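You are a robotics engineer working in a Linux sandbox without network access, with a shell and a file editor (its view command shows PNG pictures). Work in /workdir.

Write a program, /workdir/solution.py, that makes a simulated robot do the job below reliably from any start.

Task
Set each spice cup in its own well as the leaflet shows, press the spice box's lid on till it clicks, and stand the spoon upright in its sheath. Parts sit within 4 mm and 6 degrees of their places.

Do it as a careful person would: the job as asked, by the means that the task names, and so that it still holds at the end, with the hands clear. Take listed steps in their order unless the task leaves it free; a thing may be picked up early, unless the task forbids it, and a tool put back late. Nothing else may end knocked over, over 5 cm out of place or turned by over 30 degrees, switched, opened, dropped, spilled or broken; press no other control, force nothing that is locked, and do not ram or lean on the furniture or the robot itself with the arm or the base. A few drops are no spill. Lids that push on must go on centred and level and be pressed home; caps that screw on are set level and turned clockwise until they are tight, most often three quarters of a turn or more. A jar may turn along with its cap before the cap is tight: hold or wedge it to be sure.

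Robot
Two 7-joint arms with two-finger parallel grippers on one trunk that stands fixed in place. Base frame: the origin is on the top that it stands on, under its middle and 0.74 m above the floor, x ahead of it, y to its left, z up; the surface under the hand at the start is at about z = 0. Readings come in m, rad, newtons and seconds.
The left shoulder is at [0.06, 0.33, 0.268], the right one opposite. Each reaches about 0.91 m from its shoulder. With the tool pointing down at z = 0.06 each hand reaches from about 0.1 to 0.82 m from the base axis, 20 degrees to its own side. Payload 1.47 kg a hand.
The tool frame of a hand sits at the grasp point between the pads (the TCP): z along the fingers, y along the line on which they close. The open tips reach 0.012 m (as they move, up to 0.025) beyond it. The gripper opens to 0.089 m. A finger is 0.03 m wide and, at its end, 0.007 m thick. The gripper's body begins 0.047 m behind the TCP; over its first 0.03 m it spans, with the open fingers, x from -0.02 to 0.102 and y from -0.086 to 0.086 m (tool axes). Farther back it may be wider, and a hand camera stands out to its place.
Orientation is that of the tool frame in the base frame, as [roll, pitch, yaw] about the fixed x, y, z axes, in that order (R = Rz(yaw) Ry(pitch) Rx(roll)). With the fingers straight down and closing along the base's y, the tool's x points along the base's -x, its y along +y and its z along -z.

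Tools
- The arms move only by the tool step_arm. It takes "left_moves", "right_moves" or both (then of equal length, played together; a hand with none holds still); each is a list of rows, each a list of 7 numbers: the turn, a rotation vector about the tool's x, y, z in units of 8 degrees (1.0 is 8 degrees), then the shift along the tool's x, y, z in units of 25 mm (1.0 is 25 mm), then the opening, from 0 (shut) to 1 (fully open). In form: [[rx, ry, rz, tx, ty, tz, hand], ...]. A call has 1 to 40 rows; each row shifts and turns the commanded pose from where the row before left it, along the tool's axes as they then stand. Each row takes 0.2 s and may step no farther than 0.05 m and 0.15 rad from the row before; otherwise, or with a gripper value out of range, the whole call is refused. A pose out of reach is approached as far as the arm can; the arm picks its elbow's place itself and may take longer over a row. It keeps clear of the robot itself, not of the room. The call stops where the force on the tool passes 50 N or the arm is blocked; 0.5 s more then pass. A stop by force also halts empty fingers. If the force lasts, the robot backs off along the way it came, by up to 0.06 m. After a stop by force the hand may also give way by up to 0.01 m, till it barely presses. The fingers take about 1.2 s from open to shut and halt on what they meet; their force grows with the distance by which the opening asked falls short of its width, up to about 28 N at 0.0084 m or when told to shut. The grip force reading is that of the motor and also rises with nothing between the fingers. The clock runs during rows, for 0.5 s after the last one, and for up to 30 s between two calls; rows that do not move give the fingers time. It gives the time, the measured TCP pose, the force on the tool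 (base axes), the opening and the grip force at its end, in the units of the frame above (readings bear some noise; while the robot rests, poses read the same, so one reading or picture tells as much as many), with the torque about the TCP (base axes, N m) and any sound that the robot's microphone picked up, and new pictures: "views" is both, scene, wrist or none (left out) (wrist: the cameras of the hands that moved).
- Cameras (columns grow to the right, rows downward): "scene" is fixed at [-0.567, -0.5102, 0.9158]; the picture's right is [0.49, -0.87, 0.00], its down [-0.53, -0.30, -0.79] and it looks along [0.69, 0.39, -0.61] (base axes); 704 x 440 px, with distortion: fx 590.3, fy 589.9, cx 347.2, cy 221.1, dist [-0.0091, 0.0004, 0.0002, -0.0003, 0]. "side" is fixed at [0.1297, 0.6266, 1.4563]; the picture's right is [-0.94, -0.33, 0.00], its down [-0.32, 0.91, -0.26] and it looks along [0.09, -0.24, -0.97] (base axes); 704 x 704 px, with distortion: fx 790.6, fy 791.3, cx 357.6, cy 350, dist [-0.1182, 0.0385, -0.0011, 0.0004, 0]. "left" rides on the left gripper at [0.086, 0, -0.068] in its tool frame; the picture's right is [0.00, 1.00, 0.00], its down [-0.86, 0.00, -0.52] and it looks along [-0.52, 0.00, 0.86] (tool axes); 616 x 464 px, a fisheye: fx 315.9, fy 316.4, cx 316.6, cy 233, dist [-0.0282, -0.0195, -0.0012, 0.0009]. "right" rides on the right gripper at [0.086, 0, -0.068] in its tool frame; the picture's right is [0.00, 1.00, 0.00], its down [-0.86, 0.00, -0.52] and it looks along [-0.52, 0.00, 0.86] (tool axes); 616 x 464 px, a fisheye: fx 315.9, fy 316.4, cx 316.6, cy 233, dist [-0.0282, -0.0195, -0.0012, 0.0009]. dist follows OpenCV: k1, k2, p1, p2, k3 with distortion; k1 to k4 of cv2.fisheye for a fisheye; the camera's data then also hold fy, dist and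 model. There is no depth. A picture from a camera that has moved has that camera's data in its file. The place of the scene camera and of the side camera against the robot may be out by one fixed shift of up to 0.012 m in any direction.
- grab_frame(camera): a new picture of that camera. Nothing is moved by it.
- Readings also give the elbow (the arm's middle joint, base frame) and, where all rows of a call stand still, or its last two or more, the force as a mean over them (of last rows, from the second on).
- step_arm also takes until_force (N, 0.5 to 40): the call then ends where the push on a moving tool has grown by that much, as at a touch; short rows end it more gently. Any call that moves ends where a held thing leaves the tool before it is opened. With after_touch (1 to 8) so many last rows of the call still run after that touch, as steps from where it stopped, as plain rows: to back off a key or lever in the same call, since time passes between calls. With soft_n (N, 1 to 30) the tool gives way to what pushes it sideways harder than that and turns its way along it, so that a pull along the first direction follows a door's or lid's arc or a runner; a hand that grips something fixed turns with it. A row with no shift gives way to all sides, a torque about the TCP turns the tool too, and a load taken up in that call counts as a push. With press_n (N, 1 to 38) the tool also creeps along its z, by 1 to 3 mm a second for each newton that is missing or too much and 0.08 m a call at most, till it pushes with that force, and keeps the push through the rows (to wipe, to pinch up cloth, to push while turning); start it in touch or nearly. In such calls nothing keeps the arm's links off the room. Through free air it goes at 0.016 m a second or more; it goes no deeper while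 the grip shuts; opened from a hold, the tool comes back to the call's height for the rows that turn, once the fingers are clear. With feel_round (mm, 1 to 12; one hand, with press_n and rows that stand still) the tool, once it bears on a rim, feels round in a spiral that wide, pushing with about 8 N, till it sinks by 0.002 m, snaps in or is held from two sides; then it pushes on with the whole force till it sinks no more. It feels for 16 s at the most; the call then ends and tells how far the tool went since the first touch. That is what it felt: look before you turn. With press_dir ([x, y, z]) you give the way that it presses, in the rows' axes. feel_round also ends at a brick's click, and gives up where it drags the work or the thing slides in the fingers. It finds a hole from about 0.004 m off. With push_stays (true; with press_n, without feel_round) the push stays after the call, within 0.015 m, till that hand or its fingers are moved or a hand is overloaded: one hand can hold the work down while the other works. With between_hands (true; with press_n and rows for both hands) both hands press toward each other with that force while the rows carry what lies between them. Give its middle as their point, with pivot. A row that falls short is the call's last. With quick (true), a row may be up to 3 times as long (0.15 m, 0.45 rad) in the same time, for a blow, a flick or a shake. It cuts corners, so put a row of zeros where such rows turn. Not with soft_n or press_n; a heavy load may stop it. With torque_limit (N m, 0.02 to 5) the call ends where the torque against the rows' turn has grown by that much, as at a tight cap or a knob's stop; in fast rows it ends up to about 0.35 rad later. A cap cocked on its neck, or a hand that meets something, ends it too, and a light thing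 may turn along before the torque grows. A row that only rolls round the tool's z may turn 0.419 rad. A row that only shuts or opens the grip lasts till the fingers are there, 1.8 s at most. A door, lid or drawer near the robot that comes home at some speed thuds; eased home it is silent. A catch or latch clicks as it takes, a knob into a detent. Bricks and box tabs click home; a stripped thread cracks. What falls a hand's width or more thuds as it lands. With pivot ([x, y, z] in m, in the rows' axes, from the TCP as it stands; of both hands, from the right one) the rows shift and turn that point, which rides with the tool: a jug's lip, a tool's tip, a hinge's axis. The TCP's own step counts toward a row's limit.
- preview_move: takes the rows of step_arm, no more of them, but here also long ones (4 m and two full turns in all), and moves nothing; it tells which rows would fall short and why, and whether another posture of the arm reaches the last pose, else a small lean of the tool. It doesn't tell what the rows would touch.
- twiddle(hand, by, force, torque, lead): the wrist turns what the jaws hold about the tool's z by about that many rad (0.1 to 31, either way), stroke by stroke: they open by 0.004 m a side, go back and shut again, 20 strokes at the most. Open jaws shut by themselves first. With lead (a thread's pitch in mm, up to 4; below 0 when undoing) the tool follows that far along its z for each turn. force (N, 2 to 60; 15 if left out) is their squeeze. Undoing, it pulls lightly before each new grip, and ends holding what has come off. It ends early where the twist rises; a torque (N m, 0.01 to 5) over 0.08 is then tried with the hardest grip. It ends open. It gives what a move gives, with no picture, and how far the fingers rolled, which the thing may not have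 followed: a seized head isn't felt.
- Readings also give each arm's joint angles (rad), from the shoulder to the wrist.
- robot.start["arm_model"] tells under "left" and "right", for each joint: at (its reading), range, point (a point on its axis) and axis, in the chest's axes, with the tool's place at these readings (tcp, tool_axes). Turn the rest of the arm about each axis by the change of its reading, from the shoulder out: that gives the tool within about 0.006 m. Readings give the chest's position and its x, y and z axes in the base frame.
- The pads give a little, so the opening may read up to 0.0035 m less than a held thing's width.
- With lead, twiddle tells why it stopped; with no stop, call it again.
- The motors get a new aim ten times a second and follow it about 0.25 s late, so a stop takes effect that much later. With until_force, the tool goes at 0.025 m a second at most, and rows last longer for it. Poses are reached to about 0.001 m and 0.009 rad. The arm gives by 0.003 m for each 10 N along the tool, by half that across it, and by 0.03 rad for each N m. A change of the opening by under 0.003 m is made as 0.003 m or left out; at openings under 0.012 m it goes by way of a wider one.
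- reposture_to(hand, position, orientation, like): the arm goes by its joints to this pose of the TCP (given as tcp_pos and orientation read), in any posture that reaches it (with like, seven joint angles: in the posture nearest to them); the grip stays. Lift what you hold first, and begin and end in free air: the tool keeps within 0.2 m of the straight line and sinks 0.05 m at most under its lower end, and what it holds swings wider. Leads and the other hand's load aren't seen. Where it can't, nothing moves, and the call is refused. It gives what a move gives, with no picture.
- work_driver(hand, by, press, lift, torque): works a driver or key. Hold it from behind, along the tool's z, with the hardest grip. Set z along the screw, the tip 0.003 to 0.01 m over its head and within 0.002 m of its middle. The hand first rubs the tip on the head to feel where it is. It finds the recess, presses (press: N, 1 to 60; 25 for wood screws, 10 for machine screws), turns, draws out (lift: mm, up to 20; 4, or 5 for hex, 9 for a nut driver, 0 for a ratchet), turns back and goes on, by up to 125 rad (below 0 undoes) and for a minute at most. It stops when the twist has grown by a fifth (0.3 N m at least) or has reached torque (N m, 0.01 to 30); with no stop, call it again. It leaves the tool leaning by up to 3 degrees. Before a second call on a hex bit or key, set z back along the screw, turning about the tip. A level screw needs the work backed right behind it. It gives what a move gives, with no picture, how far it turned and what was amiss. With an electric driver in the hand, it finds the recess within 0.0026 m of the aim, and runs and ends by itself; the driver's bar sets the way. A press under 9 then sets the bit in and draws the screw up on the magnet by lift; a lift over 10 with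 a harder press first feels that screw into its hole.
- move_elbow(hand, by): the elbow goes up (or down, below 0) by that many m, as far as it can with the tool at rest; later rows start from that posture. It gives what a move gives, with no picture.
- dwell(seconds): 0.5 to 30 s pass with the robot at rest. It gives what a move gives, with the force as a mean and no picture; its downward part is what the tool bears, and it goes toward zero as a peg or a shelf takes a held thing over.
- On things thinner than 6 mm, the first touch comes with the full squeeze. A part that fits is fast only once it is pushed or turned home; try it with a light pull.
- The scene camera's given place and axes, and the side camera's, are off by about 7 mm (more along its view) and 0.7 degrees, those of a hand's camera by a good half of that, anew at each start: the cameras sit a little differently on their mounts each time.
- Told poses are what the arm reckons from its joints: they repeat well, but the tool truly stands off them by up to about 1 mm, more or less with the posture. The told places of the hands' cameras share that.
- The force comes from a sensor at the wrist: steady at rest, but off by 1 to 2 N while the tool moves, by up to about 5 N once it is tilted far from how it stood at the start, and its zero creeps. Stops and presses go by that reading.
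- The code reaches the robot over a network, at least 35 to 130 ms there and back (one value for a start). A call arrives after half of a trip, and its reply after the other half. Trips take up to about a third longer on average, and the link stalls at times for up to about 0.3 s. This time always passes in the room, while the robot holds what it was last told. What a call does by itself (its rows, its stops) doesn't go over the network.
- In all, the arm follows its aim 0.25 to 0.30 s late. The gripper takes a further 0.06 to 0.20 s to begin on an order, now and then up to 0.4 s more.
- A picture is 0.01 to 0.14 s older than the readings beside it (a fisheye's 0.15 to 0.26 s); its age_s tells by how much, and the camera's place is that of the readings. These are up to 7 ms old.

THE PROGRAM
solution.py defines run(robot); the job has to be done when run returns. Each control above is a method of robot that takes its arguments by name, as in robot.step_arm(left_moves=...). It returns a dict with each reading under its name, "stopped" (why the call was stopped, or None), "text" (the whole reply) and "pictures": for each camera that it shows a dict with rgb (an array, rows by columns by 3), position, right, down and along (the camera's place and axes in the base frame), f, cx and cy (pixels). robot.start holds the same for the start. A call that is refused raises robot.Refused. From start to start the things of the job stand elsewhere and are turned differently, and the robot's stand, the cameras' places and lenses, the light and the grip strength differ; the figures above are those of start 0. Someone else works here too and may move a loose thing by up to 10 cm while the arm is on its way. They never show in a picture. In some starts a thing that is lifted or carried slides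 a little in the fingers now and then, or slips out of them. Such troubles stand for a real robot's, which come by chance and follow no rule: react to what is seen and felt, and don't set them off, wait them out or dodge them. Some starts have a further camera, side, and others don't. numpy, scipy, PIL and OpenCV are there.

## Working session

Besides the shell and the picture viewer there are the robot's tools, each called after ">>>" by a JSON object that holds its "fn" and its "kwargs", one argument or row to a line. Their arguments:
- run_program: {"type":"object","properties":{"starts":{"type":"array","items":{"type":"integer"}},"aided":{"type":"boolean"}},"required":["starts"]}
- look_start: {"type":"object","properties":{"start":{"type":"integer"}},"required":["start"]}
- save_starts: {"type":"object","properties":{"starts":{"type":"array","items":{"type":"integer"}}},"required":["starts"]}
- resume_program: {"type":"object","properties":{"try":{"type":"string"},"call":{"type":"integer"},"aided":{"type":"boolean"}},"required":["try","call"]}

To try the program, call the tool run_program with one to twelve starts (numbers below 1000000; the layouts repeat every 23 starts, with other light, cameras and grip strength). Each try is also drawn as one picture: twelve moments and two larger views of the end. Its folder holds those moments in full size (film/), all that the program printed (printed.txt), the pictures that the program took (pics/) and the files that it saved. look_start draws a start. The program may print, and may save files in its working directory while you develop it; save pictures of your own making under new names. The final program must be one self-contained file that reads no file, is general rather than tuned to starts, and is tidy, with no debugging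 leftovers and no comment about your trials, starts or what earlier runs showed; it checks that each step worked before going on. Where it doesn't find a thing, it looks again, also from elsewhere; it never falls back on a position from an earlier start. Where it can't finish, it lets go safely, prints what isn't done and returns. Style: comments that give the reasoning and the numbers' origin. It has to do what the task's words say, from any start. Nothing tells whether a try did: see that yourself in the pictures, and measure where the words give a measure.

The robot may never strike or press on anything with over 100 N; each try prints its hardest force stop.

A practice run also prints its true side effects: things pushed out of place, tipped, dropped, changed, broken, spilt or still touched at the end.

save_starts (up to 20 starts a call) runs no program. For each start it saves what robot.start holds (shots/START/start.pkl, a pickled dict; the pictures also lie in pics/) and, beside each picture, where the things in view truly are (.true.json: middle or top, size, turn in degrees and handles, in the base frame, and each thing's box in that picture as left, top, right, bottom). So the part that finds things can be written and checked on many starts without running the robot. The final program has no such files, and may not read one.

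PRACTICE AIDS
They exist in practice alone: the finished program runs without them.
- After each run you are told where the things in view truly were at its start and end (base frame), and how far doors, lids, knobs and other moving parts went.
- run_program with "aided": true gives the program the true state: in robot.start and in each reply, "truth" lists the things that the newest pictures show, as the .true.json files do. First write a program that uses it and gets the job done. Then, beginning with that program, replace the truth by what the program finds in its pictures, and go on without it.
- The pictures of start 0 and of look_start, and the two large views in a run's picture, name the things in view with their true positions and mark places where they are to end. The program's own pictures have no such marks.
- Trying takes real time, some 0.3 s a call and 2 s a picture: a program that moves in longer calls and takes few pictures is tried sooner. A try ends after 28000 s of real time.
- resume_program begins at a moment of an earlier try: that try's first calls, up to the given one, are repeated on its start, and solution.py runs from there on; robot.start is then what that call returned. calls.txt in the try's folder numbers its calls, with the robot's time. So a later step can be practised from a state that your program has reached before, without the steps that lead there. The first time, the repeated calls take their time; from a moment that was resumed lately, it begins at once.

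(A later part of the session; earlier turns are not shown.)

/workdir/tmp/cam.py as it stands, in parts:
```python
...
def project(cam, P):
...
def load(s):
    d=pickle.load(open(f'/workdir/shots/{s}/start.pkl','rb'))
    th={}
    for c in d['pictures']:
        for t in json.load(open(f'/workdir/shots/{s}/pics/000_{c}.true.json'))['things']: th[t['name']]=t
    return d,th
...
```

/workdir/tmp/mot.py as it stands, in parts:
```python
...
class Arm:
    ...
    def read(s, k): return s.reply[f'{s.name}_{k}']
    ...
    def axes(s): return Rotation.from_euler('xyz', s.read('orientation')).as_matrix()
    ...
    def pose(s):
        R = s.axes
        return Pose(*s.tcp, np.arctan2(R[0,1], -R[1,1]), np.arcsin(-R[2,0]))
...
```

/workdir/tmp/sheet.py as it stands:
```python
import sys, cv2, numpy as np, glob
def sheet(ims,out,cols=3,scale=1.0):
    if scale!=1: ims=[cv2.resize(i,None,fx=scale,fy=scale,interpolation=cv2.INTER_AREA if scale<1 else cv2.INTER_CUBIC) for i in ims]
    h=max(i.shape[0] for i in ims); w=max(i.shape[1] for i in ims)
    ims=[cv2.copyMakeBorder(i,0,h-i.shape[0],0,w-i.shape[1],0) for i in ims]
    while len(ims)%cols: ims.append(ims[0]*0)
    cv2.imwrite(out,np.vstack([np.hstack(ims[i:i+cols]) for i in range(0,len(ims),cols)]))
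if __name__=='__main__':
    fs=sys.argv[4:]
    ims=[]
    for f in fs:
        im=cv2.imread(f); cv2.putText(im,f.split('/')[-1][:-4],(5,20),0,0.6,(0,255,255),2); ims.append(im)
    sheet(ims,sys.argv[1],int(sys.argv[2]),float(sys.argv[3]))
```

View /workdir/tmp/a.png

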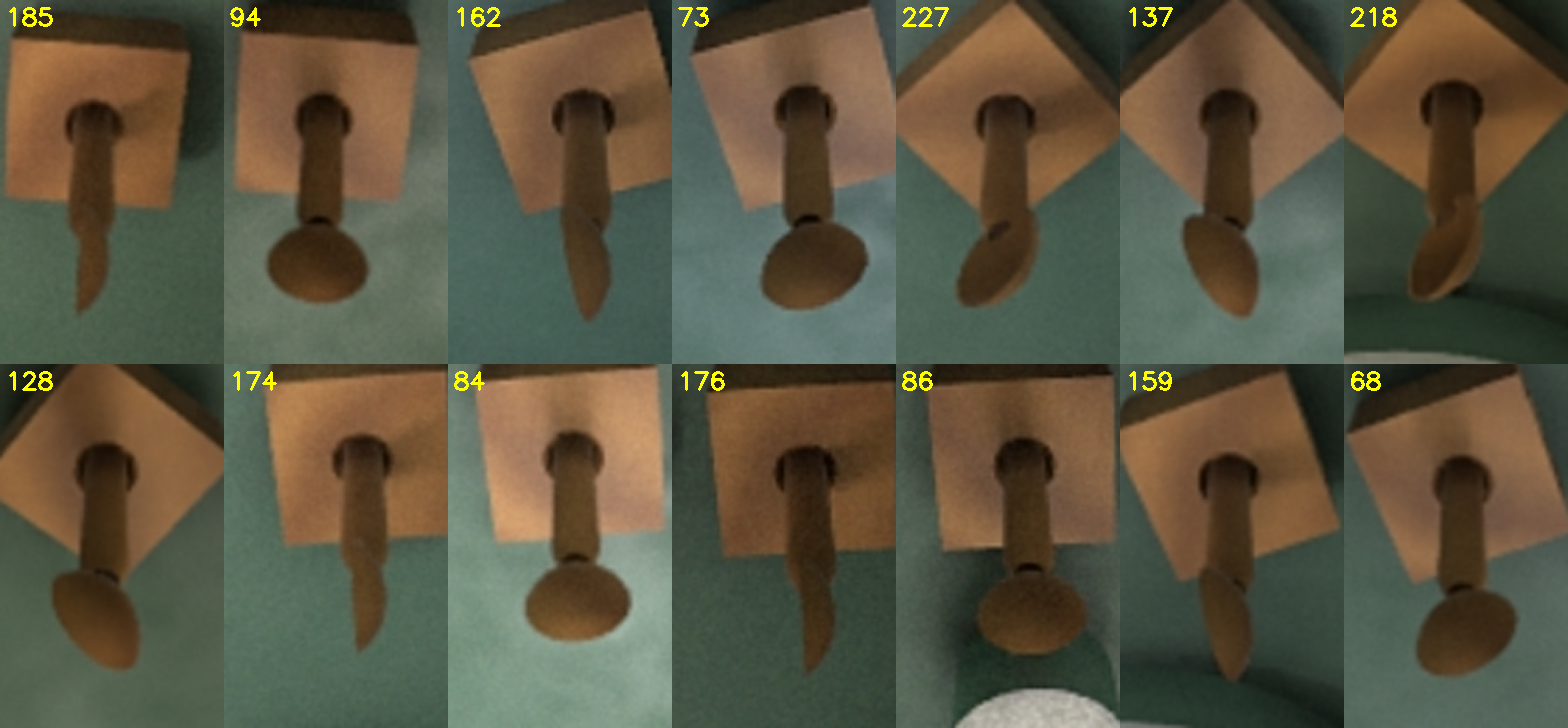

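```bash
cd /workdir
cd tmp; cat > data.py <<'E'
import pickle,glob,numpy as np
def logs(pat='007_*'):
    for f in sorted(glob.glob(f'/workdir/runs/{pat}/log.pkl')):
        yield f.split('/')[-2],pickle.load(open(f,'rb'))
def truth(L):
    T={}
    for l in L:
        for t in l['truth'] or []: T[t['name']]=t
    return T
def boxtrue(T):
    B=T['spice box']; y=np.radians(B['yaw']); return np.r_[np.array(B['centre'][:2])-0.0148*np.array([np.cos(y),np.sin(y)]),y]
E
python3 - <<'E'
from data import *; from cam import *
from collections import defaultdict
np.set_printoptions(precision=2,suppress=True,linewidth=200)
S=defaultdict(list); tabs=[]
def feat(c):
    c=np.asarray(c,float)+4; return np.stack([np.log(c[...,0]/c[...,1]),np.log(c[...,2]/c[...,1]),np.log(c.mean(-1))],-1)
for name,L in logs():
    T=truth(L); tt=[]
    for l in L:
        cam=l['pic']; im=cv2.GaussianBlur(cam['rgb'].astype(np.float32),(0,0),1.5); F=feat(im)
        g=-(F[...,0]+F[...,1])/2
        m=(g>0.12)&(F[...,0]<-0.1)&(F[...,1]>-0.6)&(F[...,2]>np.log(30))
        tab=np.median(F[m],0); tt.append(np.r_[tab,np.median(F[445:460,250:380].reshape(-1,3),0)])
        for n,t in T.items():
            c=np.array(t['centre'][:2]); a=np.arange(16)*np.pi/8; d=np.c_[np.cos(a),np.sin(a)]
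            if 'cup' in n: P=np.c_[np.r_[c+d*0.006,c+d*0.014],np.full(32,0.04)]
            elif 'stand' in n: P=np.c_[c+d*0.015,np.full(16,0.028)]
            elif n=='spice box': P=np.c_[boxtrue(T)[:2]+d*0.065,np.full(16,0.02)]
            elif 'lid' in n: P=np.c_[c+d*0.096,np.full(16,0.032)]
            else: continue
            uv=project(cam,P)
            if uv[:,1].max()>280 or uv[:,1].min()<5 or np.hypot(*(uv-[316,233]).T).max()>290: continue
            if np.linalg.norm(c-cam['position'][:2])>0.8*cam['position'][2]+0.05: continue
            S[n].append(np.median(F[uv[:,1].round().astype(int),uv[:,0].round().astype(int)],0)-tab)
    tt=np.array(tt); print(name,tt.mean(0),tt.std(0))
for n,v in S.items():
    v=np.array(v); print(f'{n:18s}',len(v),np.median(v,0),np.percentile(v,3,0),np.percentile(v,97,0))
E
```

```text
007_start46 [-0.18 -0.21  4.31  0.05 -0.11  4.68] [0.01 0.02 0.1  0.13 0.03 0.27]
007_start47 [-0.25 -0.11  4.44 -0.09 -0.04  4.74] [0.02 0.02 0.1  0.09 0.03 0.21]
007_start48 [-0.23 -0.15  4.43 -0.06 -0.08  4.65] [0.02 0.02 0.14 0.05 0.02 0.2 ]
007_start49 [-0.22 -0.2   4.38 -0.03 -0.14  4.6 ] [0.02 0.04 0.06 0.11 0.07 0.22]
007_start50 [-0.23 -0.17  4.51 -0.03 -0.07  4.9 ] [0.01 0.01 0.11 0.01 0.01 0.11]
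007_start51 [-0.21 -0.2   4.29 -0.01 -0.11  4.52] [0.01 0.01 0.11 0.11 0.01 0.15]
007_start52 [-0.25 -0.15  4.38 -0.04 -0.06  4.48] [0.02 0.01 0.12 0.1  0.01 0.15]
007_start53 [-0.23 -0.15  4.39 -0.06 -0.08  4.75] [0.02 0.02 0.1  0.09 0.04 0.31]
spice box          42 [0.22 0.13 0.51] [0.21 0.12 0.31] [0.23 0.16 0.93]
salt cup           33 [0.24 0.12 0.78] [0.22 0.11 0.55] [0.25 0.14 0.94]
mustard seed cup   39 [ 0.33  0.12 -0.58] [ 0.28  0.06 -0.92] [ 0.41  0.14 -0.27]
coriander cup      32 [ 0.35 -0.19  0.53] [ 0.33 -0.21  0.3 ] [ 0.37 -0.16  0.68]
cumin cup          30 [ 0.52 -0.18 -0.15] [ 0.48 -0.3  -0.36] [ 0.58 -0.1   0.05]
chilli cup         32 [ 1.18  0.02 -0.12] [ 1.08 -0.07 -0.39] [1.39 0.07 0.12]
cardamom cup       29 [ 0.03 -0.49  0.19] [ 0.01 -0.59 -0.04] [ 0.06 -0.42  0.38]
spoon stand        39 [ 0.57 -0.26  0.1 ] [ 0.5  -0.36 -0.4 ] [ 0.6  -0.14  0.29]
spice box lid      16 [0.21 0.11 0.55] [0.19 0.1  0.33] [0.24 0.13 0.67]
turmeric cup       26 [ 0.55 -0.97  0.41] [ 0.53 -1.5   0.19] [ 0.59 -0.77  0.53]
```

```bash
cd /workdir; cat > src/a_head.py <<'E'
"""Fill the spice box as its leaflet shows, press its lid on and stand the spoon in its sheath.

The hand cameras find everything. Their mounts are first calibrated on the box, and each part is
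then measured again just before it is taken, while it is held and after it is let go, by fitting
its known outline to the edges in the picture. Lengths are in m, angles in rad, in the base frame.
"""
from collections import namedtuple

import cv2
import numpy as np
from scipy.ndimage import gaussian_filter1d, map_coordinates, maximum_filter
from scipy.optimize import least_squares
from scipy.spatial.transform import Rotation

DEG = np.pi / 180

# The leaflet's steps in their order. Well 0 is the one next to the sheath and the others follow
# anticlockwise, as in its picture "from above"; None is the middle well.
WELLS = {"salt": None, "chilli": 1, "turmeric": 0, "mustard seed": 3, "cardamom": 2,
         "cumin": 5, "coriander": 4}

# Colours as log(red/green), log(blue/green) and log brightness, each less that of the table top
# in the same picture, which cancels the camera's exposure and colour cast.
SPICE_TINTS = {"salt": (0.24, 0.12, 0.78), "chilli": (1.2, 0.02, -0.12),
               "turmeric": (0.55, -1.0, 0.41), "mustard seed": (0.33, 0.11, -0.58),
               "cardamom": (0.03, -0.49, 0.19), "cumin": (0.52, -0.19, -0.15),
               "coriander": (0.35, -0.19, 0.5)}
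WOOD_TINT = (0.55, -0.26, 0.0)
GREY_TINT = np.array([0.22, 0.13])

# Sizes of the parts, measured in calibrated pictures and by touch.
CUP_R, CUP_H, CUP_RIM_R = 0.026, 0.042, 0.025
WELL_PITCH, WELL_R, WELL_TOP, WELL_FLOOR = 0.065, 0.0282, 0.022, 0.004
BOX_R, RIM_R, RIM_TOP = 0.103, 0.099, 0.031
SHEATH_OUT, SHEATH_R, SHEATH_HOLE_R, SHEATH_TOP = 0.122, 0.011, 0.0085, 0.040
LID_R, LID_GLASS_R, LID_H, KNOB_R, KNOB_TOP = 0.105, 0.088, 0.032, 0.014, 0.054
LID_HOME = 0.022  # height of the lid's lower edge once it has clicked
STAND_HALF, STAND_H = 0.022, 0.028
SPOON_R, SPOON_FOOT, SPOON_L = 0.005, 0.004, 0.101
BOWL_W, BOWL_H, BOWL_DEPTH = 0.0095, 0.012, 0.005  # half width, half height, depth

# The hand. The fingers swing on a linkage, so their tips pass the TCP by more as they close.
FULL_OPENING = 0.089
TIP_BY_WIDTH = ([0.0, 0.022, 0.053, 0.067, 0.089], [0.0245, 0.025, 0.0226, 0.0196, 0.0125])
FINGER_HALF, FINGER_THICK = 0.015, 0.007


def unit(angle):
    return np.stack([np.cos(angle), np.sin(angle)], -1)


def wrap(angle):
    return (angle + np.pi) % (2 * np.pi) - np.pi


def distance(a, b):
    """Distance on the table's plane."""
    return np.linalg.norm(np.asarray(a)[..., :2] - np.asarray(b)[..., :2], axis=-1)


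def tip_reach(width):
    return float(np.interp(width, *TIP_BY_WIDTH))


def well_centre(box, well):
    """box is (x, y, direction of the sheath)."""
    return box[:2] + (0 if well is None else WELL_PITCH * unit(box[2] + well * 60 * DEG))


def sheath_centre(box):
    return box[:2] + SHEATH_OUT * unit(box[2])


def block(xs, ys, zs):
    """Points throughout a block, as the grid of the given coordinates."""
    return np.stack(np.meshgrid(xs, ys, zs), -1).reshape(-1, 3)

E
cat > src/b_view.py <<'E'

# ------------------------------------------------------------------------------------ pictures

class View:
    """One picture of a hand camera, with what is needed to measure in it.

    mount holds the camera's shift and turn off its told pose. It is the hand's own array, so a
    later calibration also improves the pictures that were taken before it.
    """

    def __init__(self, picture, mount, tcp, axes, width):
        self.picture, self.mount, self.tcp, self.axes = picture, mount, tcp, axes
        self.told = np.array([picture["right"], picture["down"], picture["along"]]).T
        rgb = np.asarray(picture["rgb"], np.float32)
        self.layers = {"grey": rgb.mean(2), "white": rgb.min(2)}
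        self.clear = self._mask_hand(width)

        soft = cv2.GaussianBlur(rgb, (0, 0), 1.0) + 4  # the 4 keeps grain in black from counting
        tint = np.log(np.dstack([soft[..., 0] / soft[..., 1], soft[..., 2] / soft[..., 1],
                                 soft.mean(2)]))
        green = (self.clear & (tint[..., 0] < -0.1) & (tint[..., 1] > -0.4)
                 & (tint[..., 0] + tint[..., 1] < -0.24))
        self.tint = tint - np.median(tint[green if green.sum() > 500 else self.clear], 0)
        # Glare takes the table's colour part of the way to grey, but never off that line.
        greyness = self.tint[..., :2] @ GREY_TINT / (GREY_TINT @ GREY_TINT)
        aside = np.linalg.norm(self.tint[..., :2] - greyness[..., None] * GREY_TINT, axis=2)
        self.layers["table"] = (np.clip((0.8 - greyness) / 0.25, 0, 1)
                                * np.clip((0.2 - aside) / 0.08, 0, 1)).astype(np.float32)

    @property
    def eye(self):
        return self.picture["position"] + self.told @ self.mount[:3]

    def project(self, points, mount=None):
        """Pixels (column, row) of points, by OpenCV's fisheye model."""
        mount = self.mount if mount is None else mount
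        lens = self.picture
        seen = (np.asarray(points) - lens["position"]) @ self.told - mount[:3]
        seen = seen @ Rotation.from_rotvec(mount[3:]).as_matrix()
        off = np.maximum(np.hypot(seen[..., 0], seen[..., 1]), 1e-9)
        angle = np.arctan2(off, seen[..., 2])
        bent = np.minimum(angle, 1.3)  # the polynomial folds back beyond the lens's field
        scale = angle * np.polyval([*lens["dist"][3::-1], 1], bent ** 2) / off
        return seen[..., :2] * scale[..., None] * [lens["f"], lens["fy"]] + [lens["cx"], lens["cy"]]

    def masked(self, bodies, clear=None):
        """The clear pixels, less those covered by convex bodies (each given by points)."""
        mask = (self.clear if clear is None else clear).astype(np.uint8)
        for body in bodies:
            cv2.fillConvexPoly(mask, cv2.convexHull(self.project(body).astype(np.int32)), 0)
        return mask > 0

    def _mask_hand(self, width):
        """Pixels that show neither the hand nor the black corners outside the lens's circle."""
        rows, columns = np.indices(self.layers["grey"].shape)
        lens = self.picture
        inside = np.hypot(columns - lens["cx"], rows - lens["cy"]) < 0.96 * lens["f"]
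        inside &= rows < lens["cy"] + 0.56 * lens["f"]  # the hand's body fills the rest
        tip, bodies = tip_reach(width), []
        for side in (1, -1):
            # Fingertip, finger and linkage as (outer thickness, front, back), 3 mm oversize.
            for out, front, back in ((0.010, 0.003, -0.021), (0.017, -0.018, -0.05),
                                     (0.05, -0.04, -0.07)):
                part = block([-0.018, 0.018], side * (width / 2 + np.array([-0.002, out])),
                             [tip + front, tip + back])
                bodies.append(self.tcp + part @ self.axes.T)
        return self.masked(bodies, inside)

    def values(self, layer, pixels, order=1):
        return map_coordinates(layer, [pixels[..., 1], pixels[..., 0]], order=order, cval=0)

    def tint_at(self, points):
        """The median colour at those of the points that are in view; None if most are not."""
        pixels = self.project(points)
        shown = self.values(self.clear, pixels, 0)
        if shown.mean() < 0.5:
            return None
        columns, rows = pixels[shown].round().astype(int).T
        return np.median(self.tint[rows, columns], 0)


def ring(centre, radius, count=None, slope=(0.0, 0.0)):
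    """Points round a circle, anticlockwise from above; slope is its rise along x and y."""
    count = count or int(np.clip(radius * 1500, 32, 120))
    spokes = radius * unit(np.arange(count) * 2 * np.pi / count)
    rise = spokes @ slope
    spokes = spokes - 0.5 * np.outer(rise, slope)  # a tilted circle is foreshortened
    return np.asarray(centre[:3]) + np.c_[spokes, rise]


def disc(centre, radius):
    return np.vstack([ring(centre, radius * part, 12) for part in (0.35, 0.7, 1.0)])


def cylinder(centre, radius, bottom, top):
    return np.vstack([ring([*centre[:2], z], radius, 16) for z in (bottom, top)])


# An edge is a closed loop of points, the layer to look in and what the layer does there going
# outward: "rise", "fall", "step" (either of them) or "ridge" (a thin bright line).
Edge = namedtuple("Edge", "points layer kind")
Fit = namedtuple("Fit", "x quality shown spread")


def match_edge(view, edge, mount, clear, reach):
    """Search across a projected edge, by up to reach pixels, for where the picture has it.

    Returns for each point the outward direction, the pixel found, whether the point is in view
    and whether an edge was there.
    """
    pixels = view.project(edge.points, mount)
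    along = np.roll(pixels, -1, 0) - np.roll(pixels, 1, 0)
    along /= np.linalg.norm(along, axis=1, keepdims=True) + 1e-9
    outward = np.c_[-along[:, 1], along[:, 0]]
    steps = np.arange(-reach - 3, reach + 3.01, 0.25)
    lines = pixels[:, None] + steps[:, None] * outward[:, None]
    profile = np.mean([view.values(view.layers[edge.layer], lines + s * along[:, None])
                       for s in (-1, 0, 1)], 0)
    if edge.kind == "ridge":
        answer = -16 * gaussian_filter1d(profile, 4, axis=1, order=2)
    else:
        slope = 4 * gaussian_filter1d(profile, 3, axis=1, order=1)
        answer = {"rise": slope, "fall": -slope, "step": abs(slope)}[edge.kind]
    peaks = (answer >= np.roll(answer, 1, 1)) & (answer >= np.roll(answer, -1, 1))
    nearness = np.exp(-0.5 * (steps / reach) ** 2) * (abs(steps) <= reach)
    rated = answer * peaks * nearness
    best, index = rated.argmax(1), np.arange(len(pixels))
    shown = view.values(clear, pixels, 0) & view.values(clear, lines[index, best], 0)
    # Grain alone gives up to about 1.5 grey levels a pixel.
    return outward, lines[index, best], shown, shown & (rated[index, best] > 1.5)


def fit_outline(views, outline, start, slack, reaches=(8, 4, 2.5), bodies=(), calibrate=False):
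    """Adjust the numbers x till the edges of outline(x) lie on those in the pictures.

    slack says how far each number may well be from its start, and bodies hide what lies behind
    them. To calibrate, the last six numbers are the camera's mount. The quality is the share of
    the points in view that end within a pixel of an edge, and spread is the doubt left in x.
    """
    start, slack = np.array(start, float), np.array(slack, float)
    masks = [view.masked(bodies) for view in views]
    x = start.copy()

    def mount(x):
        return x[-6:] if calibrate else None

    def misses(x, matches):
        points = np.vstack([edge.points for edge in outline(x)])
        return np.concatenate([((view.project(points[hit], mount(x)) - found[hit])
                                * outward[hit]).sum(1)
                               for view, (outward, found, _, hit) in zip(views, matches)])

    for reach in reaches:
        matches = [[np.concatenate(column) for column in
                    zip(*(match_edge(view, edge, mount(x), mask, reach) for edge in outline(x)))]
                   for view, mask in zip(views, masks)]
        noise = max(0.4, reach / 6)
        solved = least_squares(
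            lambda y, matches=matches, noise=noise:
            np.r_[misses(start + y * slack, matches) / noise, y],
            (x - start) / slack, loss="cauchy", xtol=1e-4, ftol=1e-4, max_nfev=25)
        x = start + solved.x * slack
    shown = np.concatenate([match[2] for match in matches])
    quality = (abs(misses(x, matches)) < 1).sum() / max(shown.sum(), 1)
    spread = slack / np.sqrt((solved.jac ** 2).sum(0) + 1)
    return Fit(x, quality, shown.mean(), spread)


def round_patches(view, height, inner, outer, cell):
    """Places, best first, where a band of radii (inner) is no table but a wider band (outer) is.

    The picture is laid flat on the plane at that height first, so that circles there are round.
    """
    eye = view.eye
    span = 1.6 * (eye[2] - height)  # out to 58 degrees off the vertical; flatter views smear
    ticks = np.arange(-span, span, cell)
    grid = np.stack(np.meshgrid(eye[0] + ticks, eye[1] + ticks, indexing="ij"), -1)
    pixels = view.project(np.dstack([grid, np.full(grid.shape[:2], height)]))
    shown = view.values(view.clear, pixels, 0).astype(np.float32)
    table = view.values(view.layers["table"], pixels) * shown
    size = int(outer[1] / cell)
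    radius = cell * np.hypot(*np.mgrid[-size:size + 1, -size:size + 1])

    def share(band):
        kernel = ((radius >= band[0]) & (radius <= band[1])).astype(np.float32)
        part, whole = (cv2.filter2D(layer, -1, kernel / kernel.sum(), borderType=0)
                       for layer in (table, shown))
        return part / np.maximum(whole, 1e-3), whole

    (within, seen), (around, _) = share(inner), share(outer)
    score = (around - within) * (seen > 0.55) * (distance(grid, eye) < span)
    peaks = (score == maximum_filter(score, size)) & (score > 0.25)
    return grid[peaks][np.argsort(-score[peaks])]

E
cat > tmp/lib.py <<'E'
import sys,pickle,glob,numpy as np,cv2
from data import *
from sheet import sheet
np.set_printoptions(precision=4,suppress=True,linewidth=200)
for f in sorted(glob.glob('/workdir/src/[a-z]_*.py')): exec(compile(open(f).read(),f,'exec'))
def mkview(l,mount):
    h=l['cam']; s=l['state']
    return View(l['pic'],mount,np.array(s[h+'_tcp_pos']),Rotation.from_euler('xyz',s[h+'_orientation']).as_matrix(),s[h+'_grip_width'])
def draw(v,edges,scale=2,im=None,col=(0,0,255)):
    if im is None: im=cv2.resize(np.ascontiguousarray(v.picture['rgb'][:,:,::-1]),None,fx=scale,fy=scale,interpolation=cv2.INTER_CUBIC)
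    for e in edges:
        for u in v.project(e.points if hasattr(e,'points') else e): cv2.circle(im,tuple(np.round((u+0.5)*scale-0.5).astype(int)),1,col,-1)
    return im
E
cd tmp; cat > t1.py <<'E'
from lib import *
# geometry refinement: all box views of a hand, free geometry
def outline(x):
    b=x[:3]; pitch,wr,wz,rr,rz,so,hr,sr=x[3:11]
    E=[Edge(ring([*b[:2],wz],wr,42),'grey','step')]+[Edge(ring([*(b[:2]+pitch*unit(b[2]+k*60*DEG)),wz],wr,42),'grey','step') for k in range(6)]
    s=b[:2]+so*unit(b[2])
    return E+[Edge(ring([*b[:2],rz],rr,120),'white','ridge'),Edge(ring([*s,0.04],hr,32),'grey','rise')]
out=[];M={}
for name,L in logs():
    T=truth(L); b=boxtrue(T)
    for h in ('left','right'):
        m=np.zeros(6); V=[mkview(l,m) for l in L if l['cam']==h and l['tag']=='box']
        x0=np.r_[b,0.065,0.0282,0.022,0.099,0.031,0.122,0.0085,0.011,m]
        f=fit_outline(V,outline,x0,[.005,.005,.05]+[1e-6]*8+[.004]*3+[.007]*3,(10,6,3),calibrate=True)
        f=fit_outline(V,outline,f.x,[.005,.005,.05]+[.003]*8+[.004]*3+[.007]*3,(3,2.5,2.5),calibrate=True)
        print(name,h,(f.x[:3]-b)*1e3,f.x[3:10]*1e3,(f.x[11:]*1e3).round(1),round(f.quality,2)); out.append(f.x[3:10])
print(np.median(out,0)*1e3,np.std(out,0)*1e3)
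E
time python3 t1.py
```

```text
007_start46 left [ 0.3447 -1.0534  2.4658] [ 63.6551  27.7645  21.8068  97.0795  30.2061 120.6306   7.9287] [ 2.9  0.5 -8.   0.1 10.3 -2.3] 0.86
007_start46 right [-0.5136  0.0687 -6.4736] [ 63.7896  27.8776  21.3603  97.4068  29.552  120.5507   8.2451] [ 5.   1.4  6.5  3.8  4.1 -2.3] 0.91
007_start47 left [ 0.3986 -1.1051  9.0673] [ 63.7163  27.8009  21.4808  97.1896  29.7672 120.4575   8.154 ] [ -4.2  -1.8   4.2 -10.9   0.1  -3.4] 0.89
007_start47 right [-1.299  -0.8032 -5.5465] [ 63.9595  27.8845  21.2885  97.5401  29.5252 120.9159   8.1415] [-2.1  0.9  0.4 -7.1  2.2  3.9] 0.85
007_start48 left [ 0.0736 -1.5293 -1.466 ] [ 63.7619  27.8296  20.7395  97.3034  29.0183 120.4137   8.1703] [ 1.5 -0.4  2.3  0.5  2.9  0. ] 0.88
007_start48 right [-1.7081 -0.1473  1.0719] [ 64.6493  28.1975  20.4681  98.6611  28.5424 121.8914   8.3868] [-0.3  2.8  0.   4.9  1.6  0.3] 0.84
007_start49 left [  0.5703   0.1332 -11.5571] [ 63.6227  27.7742  21.2881  97.0942  29.4248 120.2139   8.1524] [ 2.   1.7  5.7  1.5 -0.9  0.9] 0.89
007_start49 right [  0.354   -0.791  -12.5706] [ 62.5099  27.2772  21.6861  95.3941  29.6834 118.1749   7.8676] [-0.9  0.5  8.2 -4.  -1.5  3.4] 0.86
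007_start50 left [ 1.2405 -0.265   6.3233] [ 63.3455  27.675   21.6692  96.7129  29.9037 119.9917   8.0335] [-3.   2.9 -0.4 -6.5 -2.  -2.1] 0.89
007_start50 right [-0.211  -0.9647 -5.1701] [ 63.7764  27.823   21.5827  97.3257  29.6559 120.7311   8.17  ] [ 0.9  2.2 -3.  12.4  4.2  1.2] 0.87
007_start51 left [ 0.4752 -0.753  -0.6945] [ 63.5181  27.7432  21.2676  96.9171  29.4937 120.0227   8.1738] [-4.2  1.2  3.6 -3.8  4.4  1.1] 0.9
007_start51 right [ -1.5301  -0.5525 -15.0442] [ 63.7202  27.8203  21.6605  97.2797  29.8891 120.7607   8.0752] [ 1.8  0.3  5.8 -0.9 -8.5  3.4] 0.88
007_start52 left [-1.0818  0.0655 -1.6838] [ 63.9897  27.9524  21.2762  97.6297  29.6431 121.0234   8.1687] [-0.9  0.5 -0.1  0.3  4.2 -1.1] 0.89
007_start52 right [-0.4084  0.615  -8.3374] [ 63.741   27.8438  21.0356  97.1935  29.2809 120.1647   8.1848] [ 2.9 -2.3  2.9  2.9 -0.5  6.3] 0.88
007_start53 left [-0.8193  0.7398  7.482 ] [ 63.8272  27.8526  21.6271  97.3756  29.8943 120.8494   8.1495] [-1.  -2.5  1.3 -7.   3.9 -6. ] 0.89
007_start53 right [ 0.4405 -0.801  -5.5178] [ 63.6506  27.7506  21.2234  97.2141  29.6083 120.5756   8.0148] [ 1.1  2.8 -2.2  0.4 -2.7  4.3] 0.84
[ 63.7306  27.8217  21.3244  97.2469  29.6257 120.5631   8.1532] [0.4088 0.1763 0.3493 0.6198 0.376  0.7384 0.1186]
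real	0m7.917s
user	0m14.195s
sys	0m0.182s
```

```bash
cd /workdir && ls . src tmp runs && cat src/a_head.py
```

```text
.:
pics
runs
shots
solution.py
src
start0
tmp

runs:
003_start0
004_start0
005_start0
006_start23
007_start46
007_start47
007_start48
007_start49
007_start50
007_start51
007_start52
007_start53

src:
a_head.py
b_view.py

tmp:
a.png
base.py
cam.py
data.py
e1.py
e2.py
e3.py
e4.py
geo.py
kin.py
l.png
leaf.py
leaf0.png
leaf1.png
lib.py
m0.png
m1.png
m2.png
m3.png
mont.py
mont2.py
mot.py
s0.png
sheet.py
showlog.py
t1.py
x0.npy
"""Fill the spice box as its leaflet shows, press its lid on and stand the spoon in its sheath.

The hand cameras find everything. Their mounts are first calibrated on the box, and each part is
then measured again just before it is taken, while it is held and after it is let go, by fitting
its known outline to the edges in the picture. Lengths are in m, angles in rad, in the base frame.
"""
from collections import namedtuple

import cv2
import numpy as np
from scipy.ndimage import gaussian_filter1d, map_coordinates, maximum_filter
from scipy.optimize import least_squares
from scipy.spatial.transform import Rotation

DEG = np.pi / 180

# The leaflet's steps in their order. Well 0 is the one next to the sheath and the others follow
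# anticlockwise, as in its picture "from above"; None is the middle well.
WELLS = {"salt": None, "chilli": 1, "turmeric": 0, "mustard seed": 3, "cardamom": 2,
         "cumin": 5, "coriander": 4}

# Colours as log(red/green), log(blue/green) and log brightness, each less that of the table top
# in the same picture, which cancels the camera's exposure and colour cast.
SPICE_TINTS = {"salt": (0.24, 0.12, 0.78), "chilli": (1.2, 0.02, -0.12),
               "turmeric": (0.55, -1.0, 0.41), "mustard seed": (0.33, 0.11, -0.58),
               "cardamom": (0.03, -0.49, 0.19), "cumin": (0.52, -0.19, -0.15),
               "coriander": (0.35, -0.19, 0.5)}
WOOD_TINT = (0.55, -0.26, 0.0)
GREY_TINT = np.array([0.22, 0.13])

# Sizes of the parts, measured in calibrated pictures and by touch.
CUP_R, CUP_H, CUP_RIM_R = 0.026, 0.042, 0.025
WELL_PITCH, WELL_R, WELL_TOP, WELL_FLOOR = 0.065, 0.0282, 0.022, 0.004
BOX_R, RIM_R, RIM_TOP = 0.103, 0.099, 0.031
SHEATH_OUT, SHEATH_R, SHEATH_HOLE_R, SHEATH_TOP = 0.122, 0.011, 0.0085, 0.040
LID_R, LID_GLASS_R, LID_H, KNOB_R, KNOB_TOP = 0.105, 0.088, 0.032, 0.014, 0.054
LID_HOME = 0.022  # height of the lid's lower edge once it has clicked
STAND_HALF, STAND_H = 0.022, 0.028
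SPOON_R, SPOON_FOOT, SPOON_L = 0.005, 0.004, 0.101
BOWL_W, BOWL_H, BOWL_DEPTH = 0.0095, 0.012, 0.005  # half width, half height, depth

# The hand. The fingers swing on a linkage, so their tips pass the TCP by more as they close.
FULL_OPENING = 0.089
TIP_BY_WIDTH = ([0.0, 0.022, 0.053, 0.067, 0.089], [0.0245, 0.025, 0.0226, 0.0196, 0.0125])
FINGER_HALF, FINGER_THICK = 0.015, 0.007


def unit(angle):
    return np.stack([np.cos(angle), np.sin(angle)], -1)


def wrap(angle):
    return (angle + np.pi) % (2 * np.pi) - np.pi


def distance(a, b):
    """Distance on the table's plane."""
    return np.linalg.norm(np.asarray(a)[..., :2] - np.asarray(b)[..., :2], axis=-1)


def tip_reach(width):
    return float(np.interp(width, *TIP_BY_WIDTH))


def well_centre(box, well):
    """box is (x, y, direction of the sheath)."""
    return box[:2] + (0 if well is None else WELL_PITCH * unit(box[2] + well * 60 * DEG))


def sheath_centre(box):
    return box[:2] + SHEATH_OUT * unit(box[2])


def block(xs, ys, zs):
    """Points throughout a block, as the grid of the given coordinates."""
    return np.stack(np.meshgrid(xs, ys, zs), -1).reshape(-1, 3)
```

```bash
cd /workdir && cat src/b_view.py && cat tmp/lib.py tmp/data.py
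```

```text
# ------------------------------------------------------------------------------------ pictures

class View:
    """One picture of a hand camera, with what is needed to measure in it.

    mount holds the camera's shift and turn off its told pose. It is the hand's own array, so a
    later calibration also improves the pictures that were taken before it.
    """

    def __init__(self, picture, mount, tcp, axes, width):
        self.picture, self.mount, self.tcp, self.axes = picture, mount, tcp, axes
        self.told = np.array([picture["right"], picture["down"], picture["along"]]).T
        rgb = np.asarray(picture["rgb"], np.float32)
        self.layers = {"grey": rgb.mean(2), "white": rgb.min(2)}
        self.clear = self._mask_hand(width)

        soft = cv2.GaussianBlur(rgb, (0, 0), 1.0) + 4  # the 4 keeps grain in black from counting
        tint = np.log(np.dstack([soft[..., 0] / soft[..., 1], soft[..., 2] / soft[..., 1],
                                 soft.mean(2)]))
        green = (self.clear & (tint[..., 0] < -0.1) & (tint[..., 1] > -0.4)
                 & (tint[..., 0] + tint[..., 1] < -0.24))
        self.tint = tint - np.median(tint[green if green.sum() > 500 else self.clear], 0)
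        # Glare takes the table's colour part of the way to grey, but never off that line.
        greyness = self.tint[..., :2] @ GREY_TINT / (GREY_TINT @ GREY_TINT)
        aside = np.linalg.norm(self.tint[..., :2] - greyness[..., None] * GREY_TINT, axis=2)
        self.layers["table"] = (np.clip((0.8 - greyness) / 0.25, 0, 1)
                                * np.clip((0.2 - aside) / 0.08, 0, 1)).astype(np.float32)

    @property
    def eye(self):
        return self.picture["position"] + self.told @ self.mount[:3]

    def project(self, points, mount=None):
        """Pixels (column, row) of points, by OpenCV's fisheye model."""
        mount = self.mount if mount is None else mount
        lens = self.picture
        seen = (np.asarray(points) - lens["position"]) @ self.told - mount[:3]
        seen = seen @ Rotation.from_rotvec(mount[3:]).as_matrix()
        off = np.maximum(np.hypot(seen[..., 0], seen[..., 1]), 1e-9)
        angle = np.arctan2(off, seen[..., 2])
        bent = np.minimum(angle, 1.3)  # the polynomial folds back beyond the lens's field
        scale = angle * np.polyval([*lens["dist"][3::-1], 1], bent ** 2) / off
        return seen[..., :2] * scale[..., None] * [lens["f"], lens["fy"]] + [lens["cx"], lens["cy"]]

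    def masked(self, bodies, clear=None):
        """The clear pixels, less those covered by convex bodies (each given by points)."""
        mask = (self.clear if clear is None else clear).astype(np.uint8)
        for body in bodies:
            cv2.fillConvexPoly(mask, cv2.convexHull(self.project(body).astype(np.int32)), 0)
        return mask > 0

    def _mask_hand(self, width):
        """Pixels that show neither the hand nor the black corners outside the lens's circle."""
        rows, columns = np.indices(self.layers["grey"].shape)
        lens = self.picture
        inside = np.hypot(columns - lens["cx"], rows - lens["cy"]) < 0.96 * lens["f"]
        inside &= rows < lens["cy"] + 0.56 * lens["f"]  # the hand's body fills the rest
        tip, bodies = tip_reach(width), []
        for side in (1, -1):
            # Fingertip, finger and linkage as (outer thickness, front, back), 3 mm oversize.
            for out, front, back in ((0.010, 0.003, -0.021), (0.017, -0.018, -0.05),
                                     (0.05, -0.04, -0.07)):
                part = block([-0.018, 0.018], side * (width / 2 + np.array([-0.002, out])),
                             [tip + front, tip + back])
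                bodies.append(self.tcp + part @ self.axes.T)
        return self.masked(bodies, inside)

    def values(self, layer, pixels, order=1):
        return map_coordinates(layer, [pixels[..., 1], pixels[..., 0]], order=order, cval=0)

    def tint_at(self, points):
        """The median colour at those of the points that are in view; None if most are not."""
        pixels = self.project(points)
        shown = self.values(self.clear, pixels, 0)
        if shown.mean() < 0.5:
            return None
        columns, rows = pixels[shown].round().astype(int).T
        return np.median(self.tint[rows, columns], 0)


def ring(centre, radius, count=None, slope=(0.0, 0.0)):
    """Points round a circle, anticlockwise from above; slope is its rise along x and y."""
    count = count or int(np.clip(radius * 1500, 32, 120))
    spokes = radius * unit(np.arange(count) * 2 * np.pi / count)
    rise = spokes @ slope
    spokes = spokes - 0.5 * np.outer(rise, slope)  # a tilted circle is foreshortened
    return np.asarray(centre[:3]) + np.c_[spokes, rise]


def disc(centre, radius):
    return np.vstack([ring(centre, radius * part, 12) for part in (0.35, 0.7, 1.0)])


def cylinder(centre, radius, bottom, top):
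    return np.vstack([ring([*centre[:2], z], radius, 16) for z in (bottom, top)])


# An edge is a closed loop of points, the layer to look in and what the layer does there going
# outward: "rise", "fall", "step" (either of them) or "ridge" (a thin bright line).
Edge = namedtuple("Edge", "points layer kind")
Fit = namedtuple("Fit", "x quality shown spread")


def match_edge(view, edge, mount, clear, reach):
    """Search across a projected edge, by up to reach pixels, for where the picture has it.

    Returns for each point the outward direction, the pixel found, whether the point is in view
    and whether an edge was there.
    """
    pixels = view.project(edge.points, mount)
    along = np.roll(pixels, -1, 0) - np.roll(pixels, 1, 0)
    along /= np.linalg.norm(along, axis=1, keepdims=True) + 1e-9
    outward = np.c_[-along[:, 1], along[:, 0]]
    steps = np.arange(-reach - 3, reach + 3.01, 0.25)
    lines = pixels[:, None] + steps[:, None] * outward[:, None]
    profile = np.mean([view.values(view.layers[edge.layer], lines + s * along[:, None])
                       for s in (-1, 0, 1)], 0)
    if edge.kind == "ridge":
        answer = -16 * gaussian_filter1d(profile, 4, axis=1, order=2)
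    else:
        slope = 4 * gaussian_filter1d(profile, 3, axis=1, order=1)
        answer = {"rise": slope, "fall": -slope, "step": abs(slope)}[edge.kind]
    peaks = (answer >= np.roll(answer, 1, 1)) & (answer >= np.roll(answer, -1, 1))
    nearness = np.exp(-0.5 * (steps / reach) ** 2) * (abs(steps) <= reach)
    rated = answer * peaks * nearness
    best, index = rated.argmax(1), np.arange(len(pixels))
    shown = view.values(clear, pixels, 0) & view.values(clear, lines[index, best], 0)
    # Grain alone gives up to about 1.5 grey levels a pixel.
    return outward, lines[index, best], shown, shown & (rated[index, best] > 1.5)


def fit_outline(views, outline, start, slack, reaches=(8, 4, 2.5), bodies=(), calibrate=False):
    """Adjust the numbers x till the edges of outline(x) lie on those in the pictures.

    slack says how far each number may well be from its start, and bodies hide what lies behind
    them. To calibrate, the last six numbers are the camera's mount. The quality is the share of
    the points in view that end within a pixel of an edge, and spread is the doubt left in x.
    """
    start, slack = np.array(start, float), np.array(slack, float)
    masks = [view.masked(bodies) for view in views]
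    x = start.copy()

    def mount(x):
        return x[-6:] if calibrate else None

    def misses(x, matches):
        points = np.vstack([edge.points for edge in outline(x)])
        return np.concatenate([((view.project(points[hit], mount(x)) - found[hit])
                                * outward[hit]).sum(1)
                               for view, (outward, found, _, hit) in zip(views, matches)])

    for reach in reaches:
        matches = [[np.concatenate(column) for column in
                    zip(*(match_edge(view, edge, mount(x), mask, reach) for edge in outline(x)))]
                   for view, mask in zip(views, masks)]
        noise = max(0.4, reach / 6)
        solved = least_squares(
            lambda y, matches=matches, noise=noise:
            np.r_[misses(start + y * slack, matches) / noise, y],
            (x - start) / slack, loss="cauchy", xtol=1e-4, ftol=1e-4, max_nfev=25)
        x = start + solved.x * slack
    shown = np.concatenate([match[2] for match in matches])
    quality = (abs(misses(x, matches)) < 1).sum() / max(shown.sum(), 1)
    spread = slack / np.sqrt((solved.jac ** 2).sum(0) + 1)
    return Fit(x, quality, shown.mean(), spread)


def round_patches(view, height, inner, outer, cell):
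    """Places, best first, where a band of radii (inner) is no table but a wider band (outer) is.

    The picture is laid flat on the plane at that height first, so that circles there are round.
    """
    eye = view.eye
    span = 1.6 * (eye[2] - height)  # out to 58 degrees off the vertical; flatter views smear
    ticks = np.arange(-span, span, cell)
    grid = np.stack(np.meshgrid(eye[0] + ticks, eye[1] + ticks, indexing="ij"), -1)
    pixels = view.project(np.dstack([grid, np.full(grid.shape[:2], height)]))
    shown = view.values(view.clear, pixels, 0).astype(np.float32)
    table = view.values(view.layers["table"], pixels) * shown
    size = int(outer[1] / cell)
    radius = cell * np.hypot(*np.mgrid[-size:size + 1, -size:size + 1])

    def share(band):
        kernel = ((radius >= band[0]) & (radius <= band[1])).astype(np.float32)
        part, whole = (cv2.filter2D(layer, -1, kernel / kernel.sum(), borderType=0)
                       for layer in (table, shown))
        return part / np.maximum(whole, 1e-3), whole

    (within, seen), (around, _) = share(inner), share(outer)
    score = (around - within) * (seen > 0.55) * (distance(grid, eye) < span)
    peaks = (score == maximum_filter(score, size)) & (score > 0.25)
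    return grid[peaks][np.argsort(-score[peaks])]

import sys,pickle,glob,numpy as np,cv2
from data import *
from sheet import sheet
np.set_printoptions(precision=4,suppress=True,linewidth=200)
for f in sorted(glob.glob('/workdir/src/[a-z]_*.py')): exec(compile(open(f).read(),f,'exec'))
def mkview(l,mount):
    h=l['cam']; s=l['state']
    return View(l['pic'],mount,np.array(s[h+'_tcp_pos']),Rotation.from_euler('xyz',s[h+'_orientation']).as_matrix(),s[h+'_grip_width'])
def draw(v,edges,scale=2,im=None,col=(0,0,255)):
    if im is None: im=cv2.resize(np.ascontiguousarray(v.picture['rgb'][:,:,::-1]),None,fx=scale,fy=scale,interpolation=cv2.INTER_CUBIC)
    for e in edges:
        for u in v.project(e.points if hasattr(e,'points') else e): cv2.circle(im,tuple(np.round((u+0.5)*scale-0.5).astype(int)),1,col,-1)
    return im
import pickle,glob,numpy as np
def logs(pat='007_*'):
    for f in sorted(glob.glob(f'/workdir/runs/{pat}/log.pkl')):
        yield f.split('/')[-2],pickle.load(open(f,'rb'))
def truth(L):
    T={}
    for l in L:
        for t in l['truth'] or []: T[t['name']]=t
    return T
def boxtrue(T):
    B=T['spice box']; y=np.radians(B['yaw']); return np.r_[np.array(B['centre'][:2])-0.0148*np.array([np.cos(y),np.sin(y)]),y]
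```

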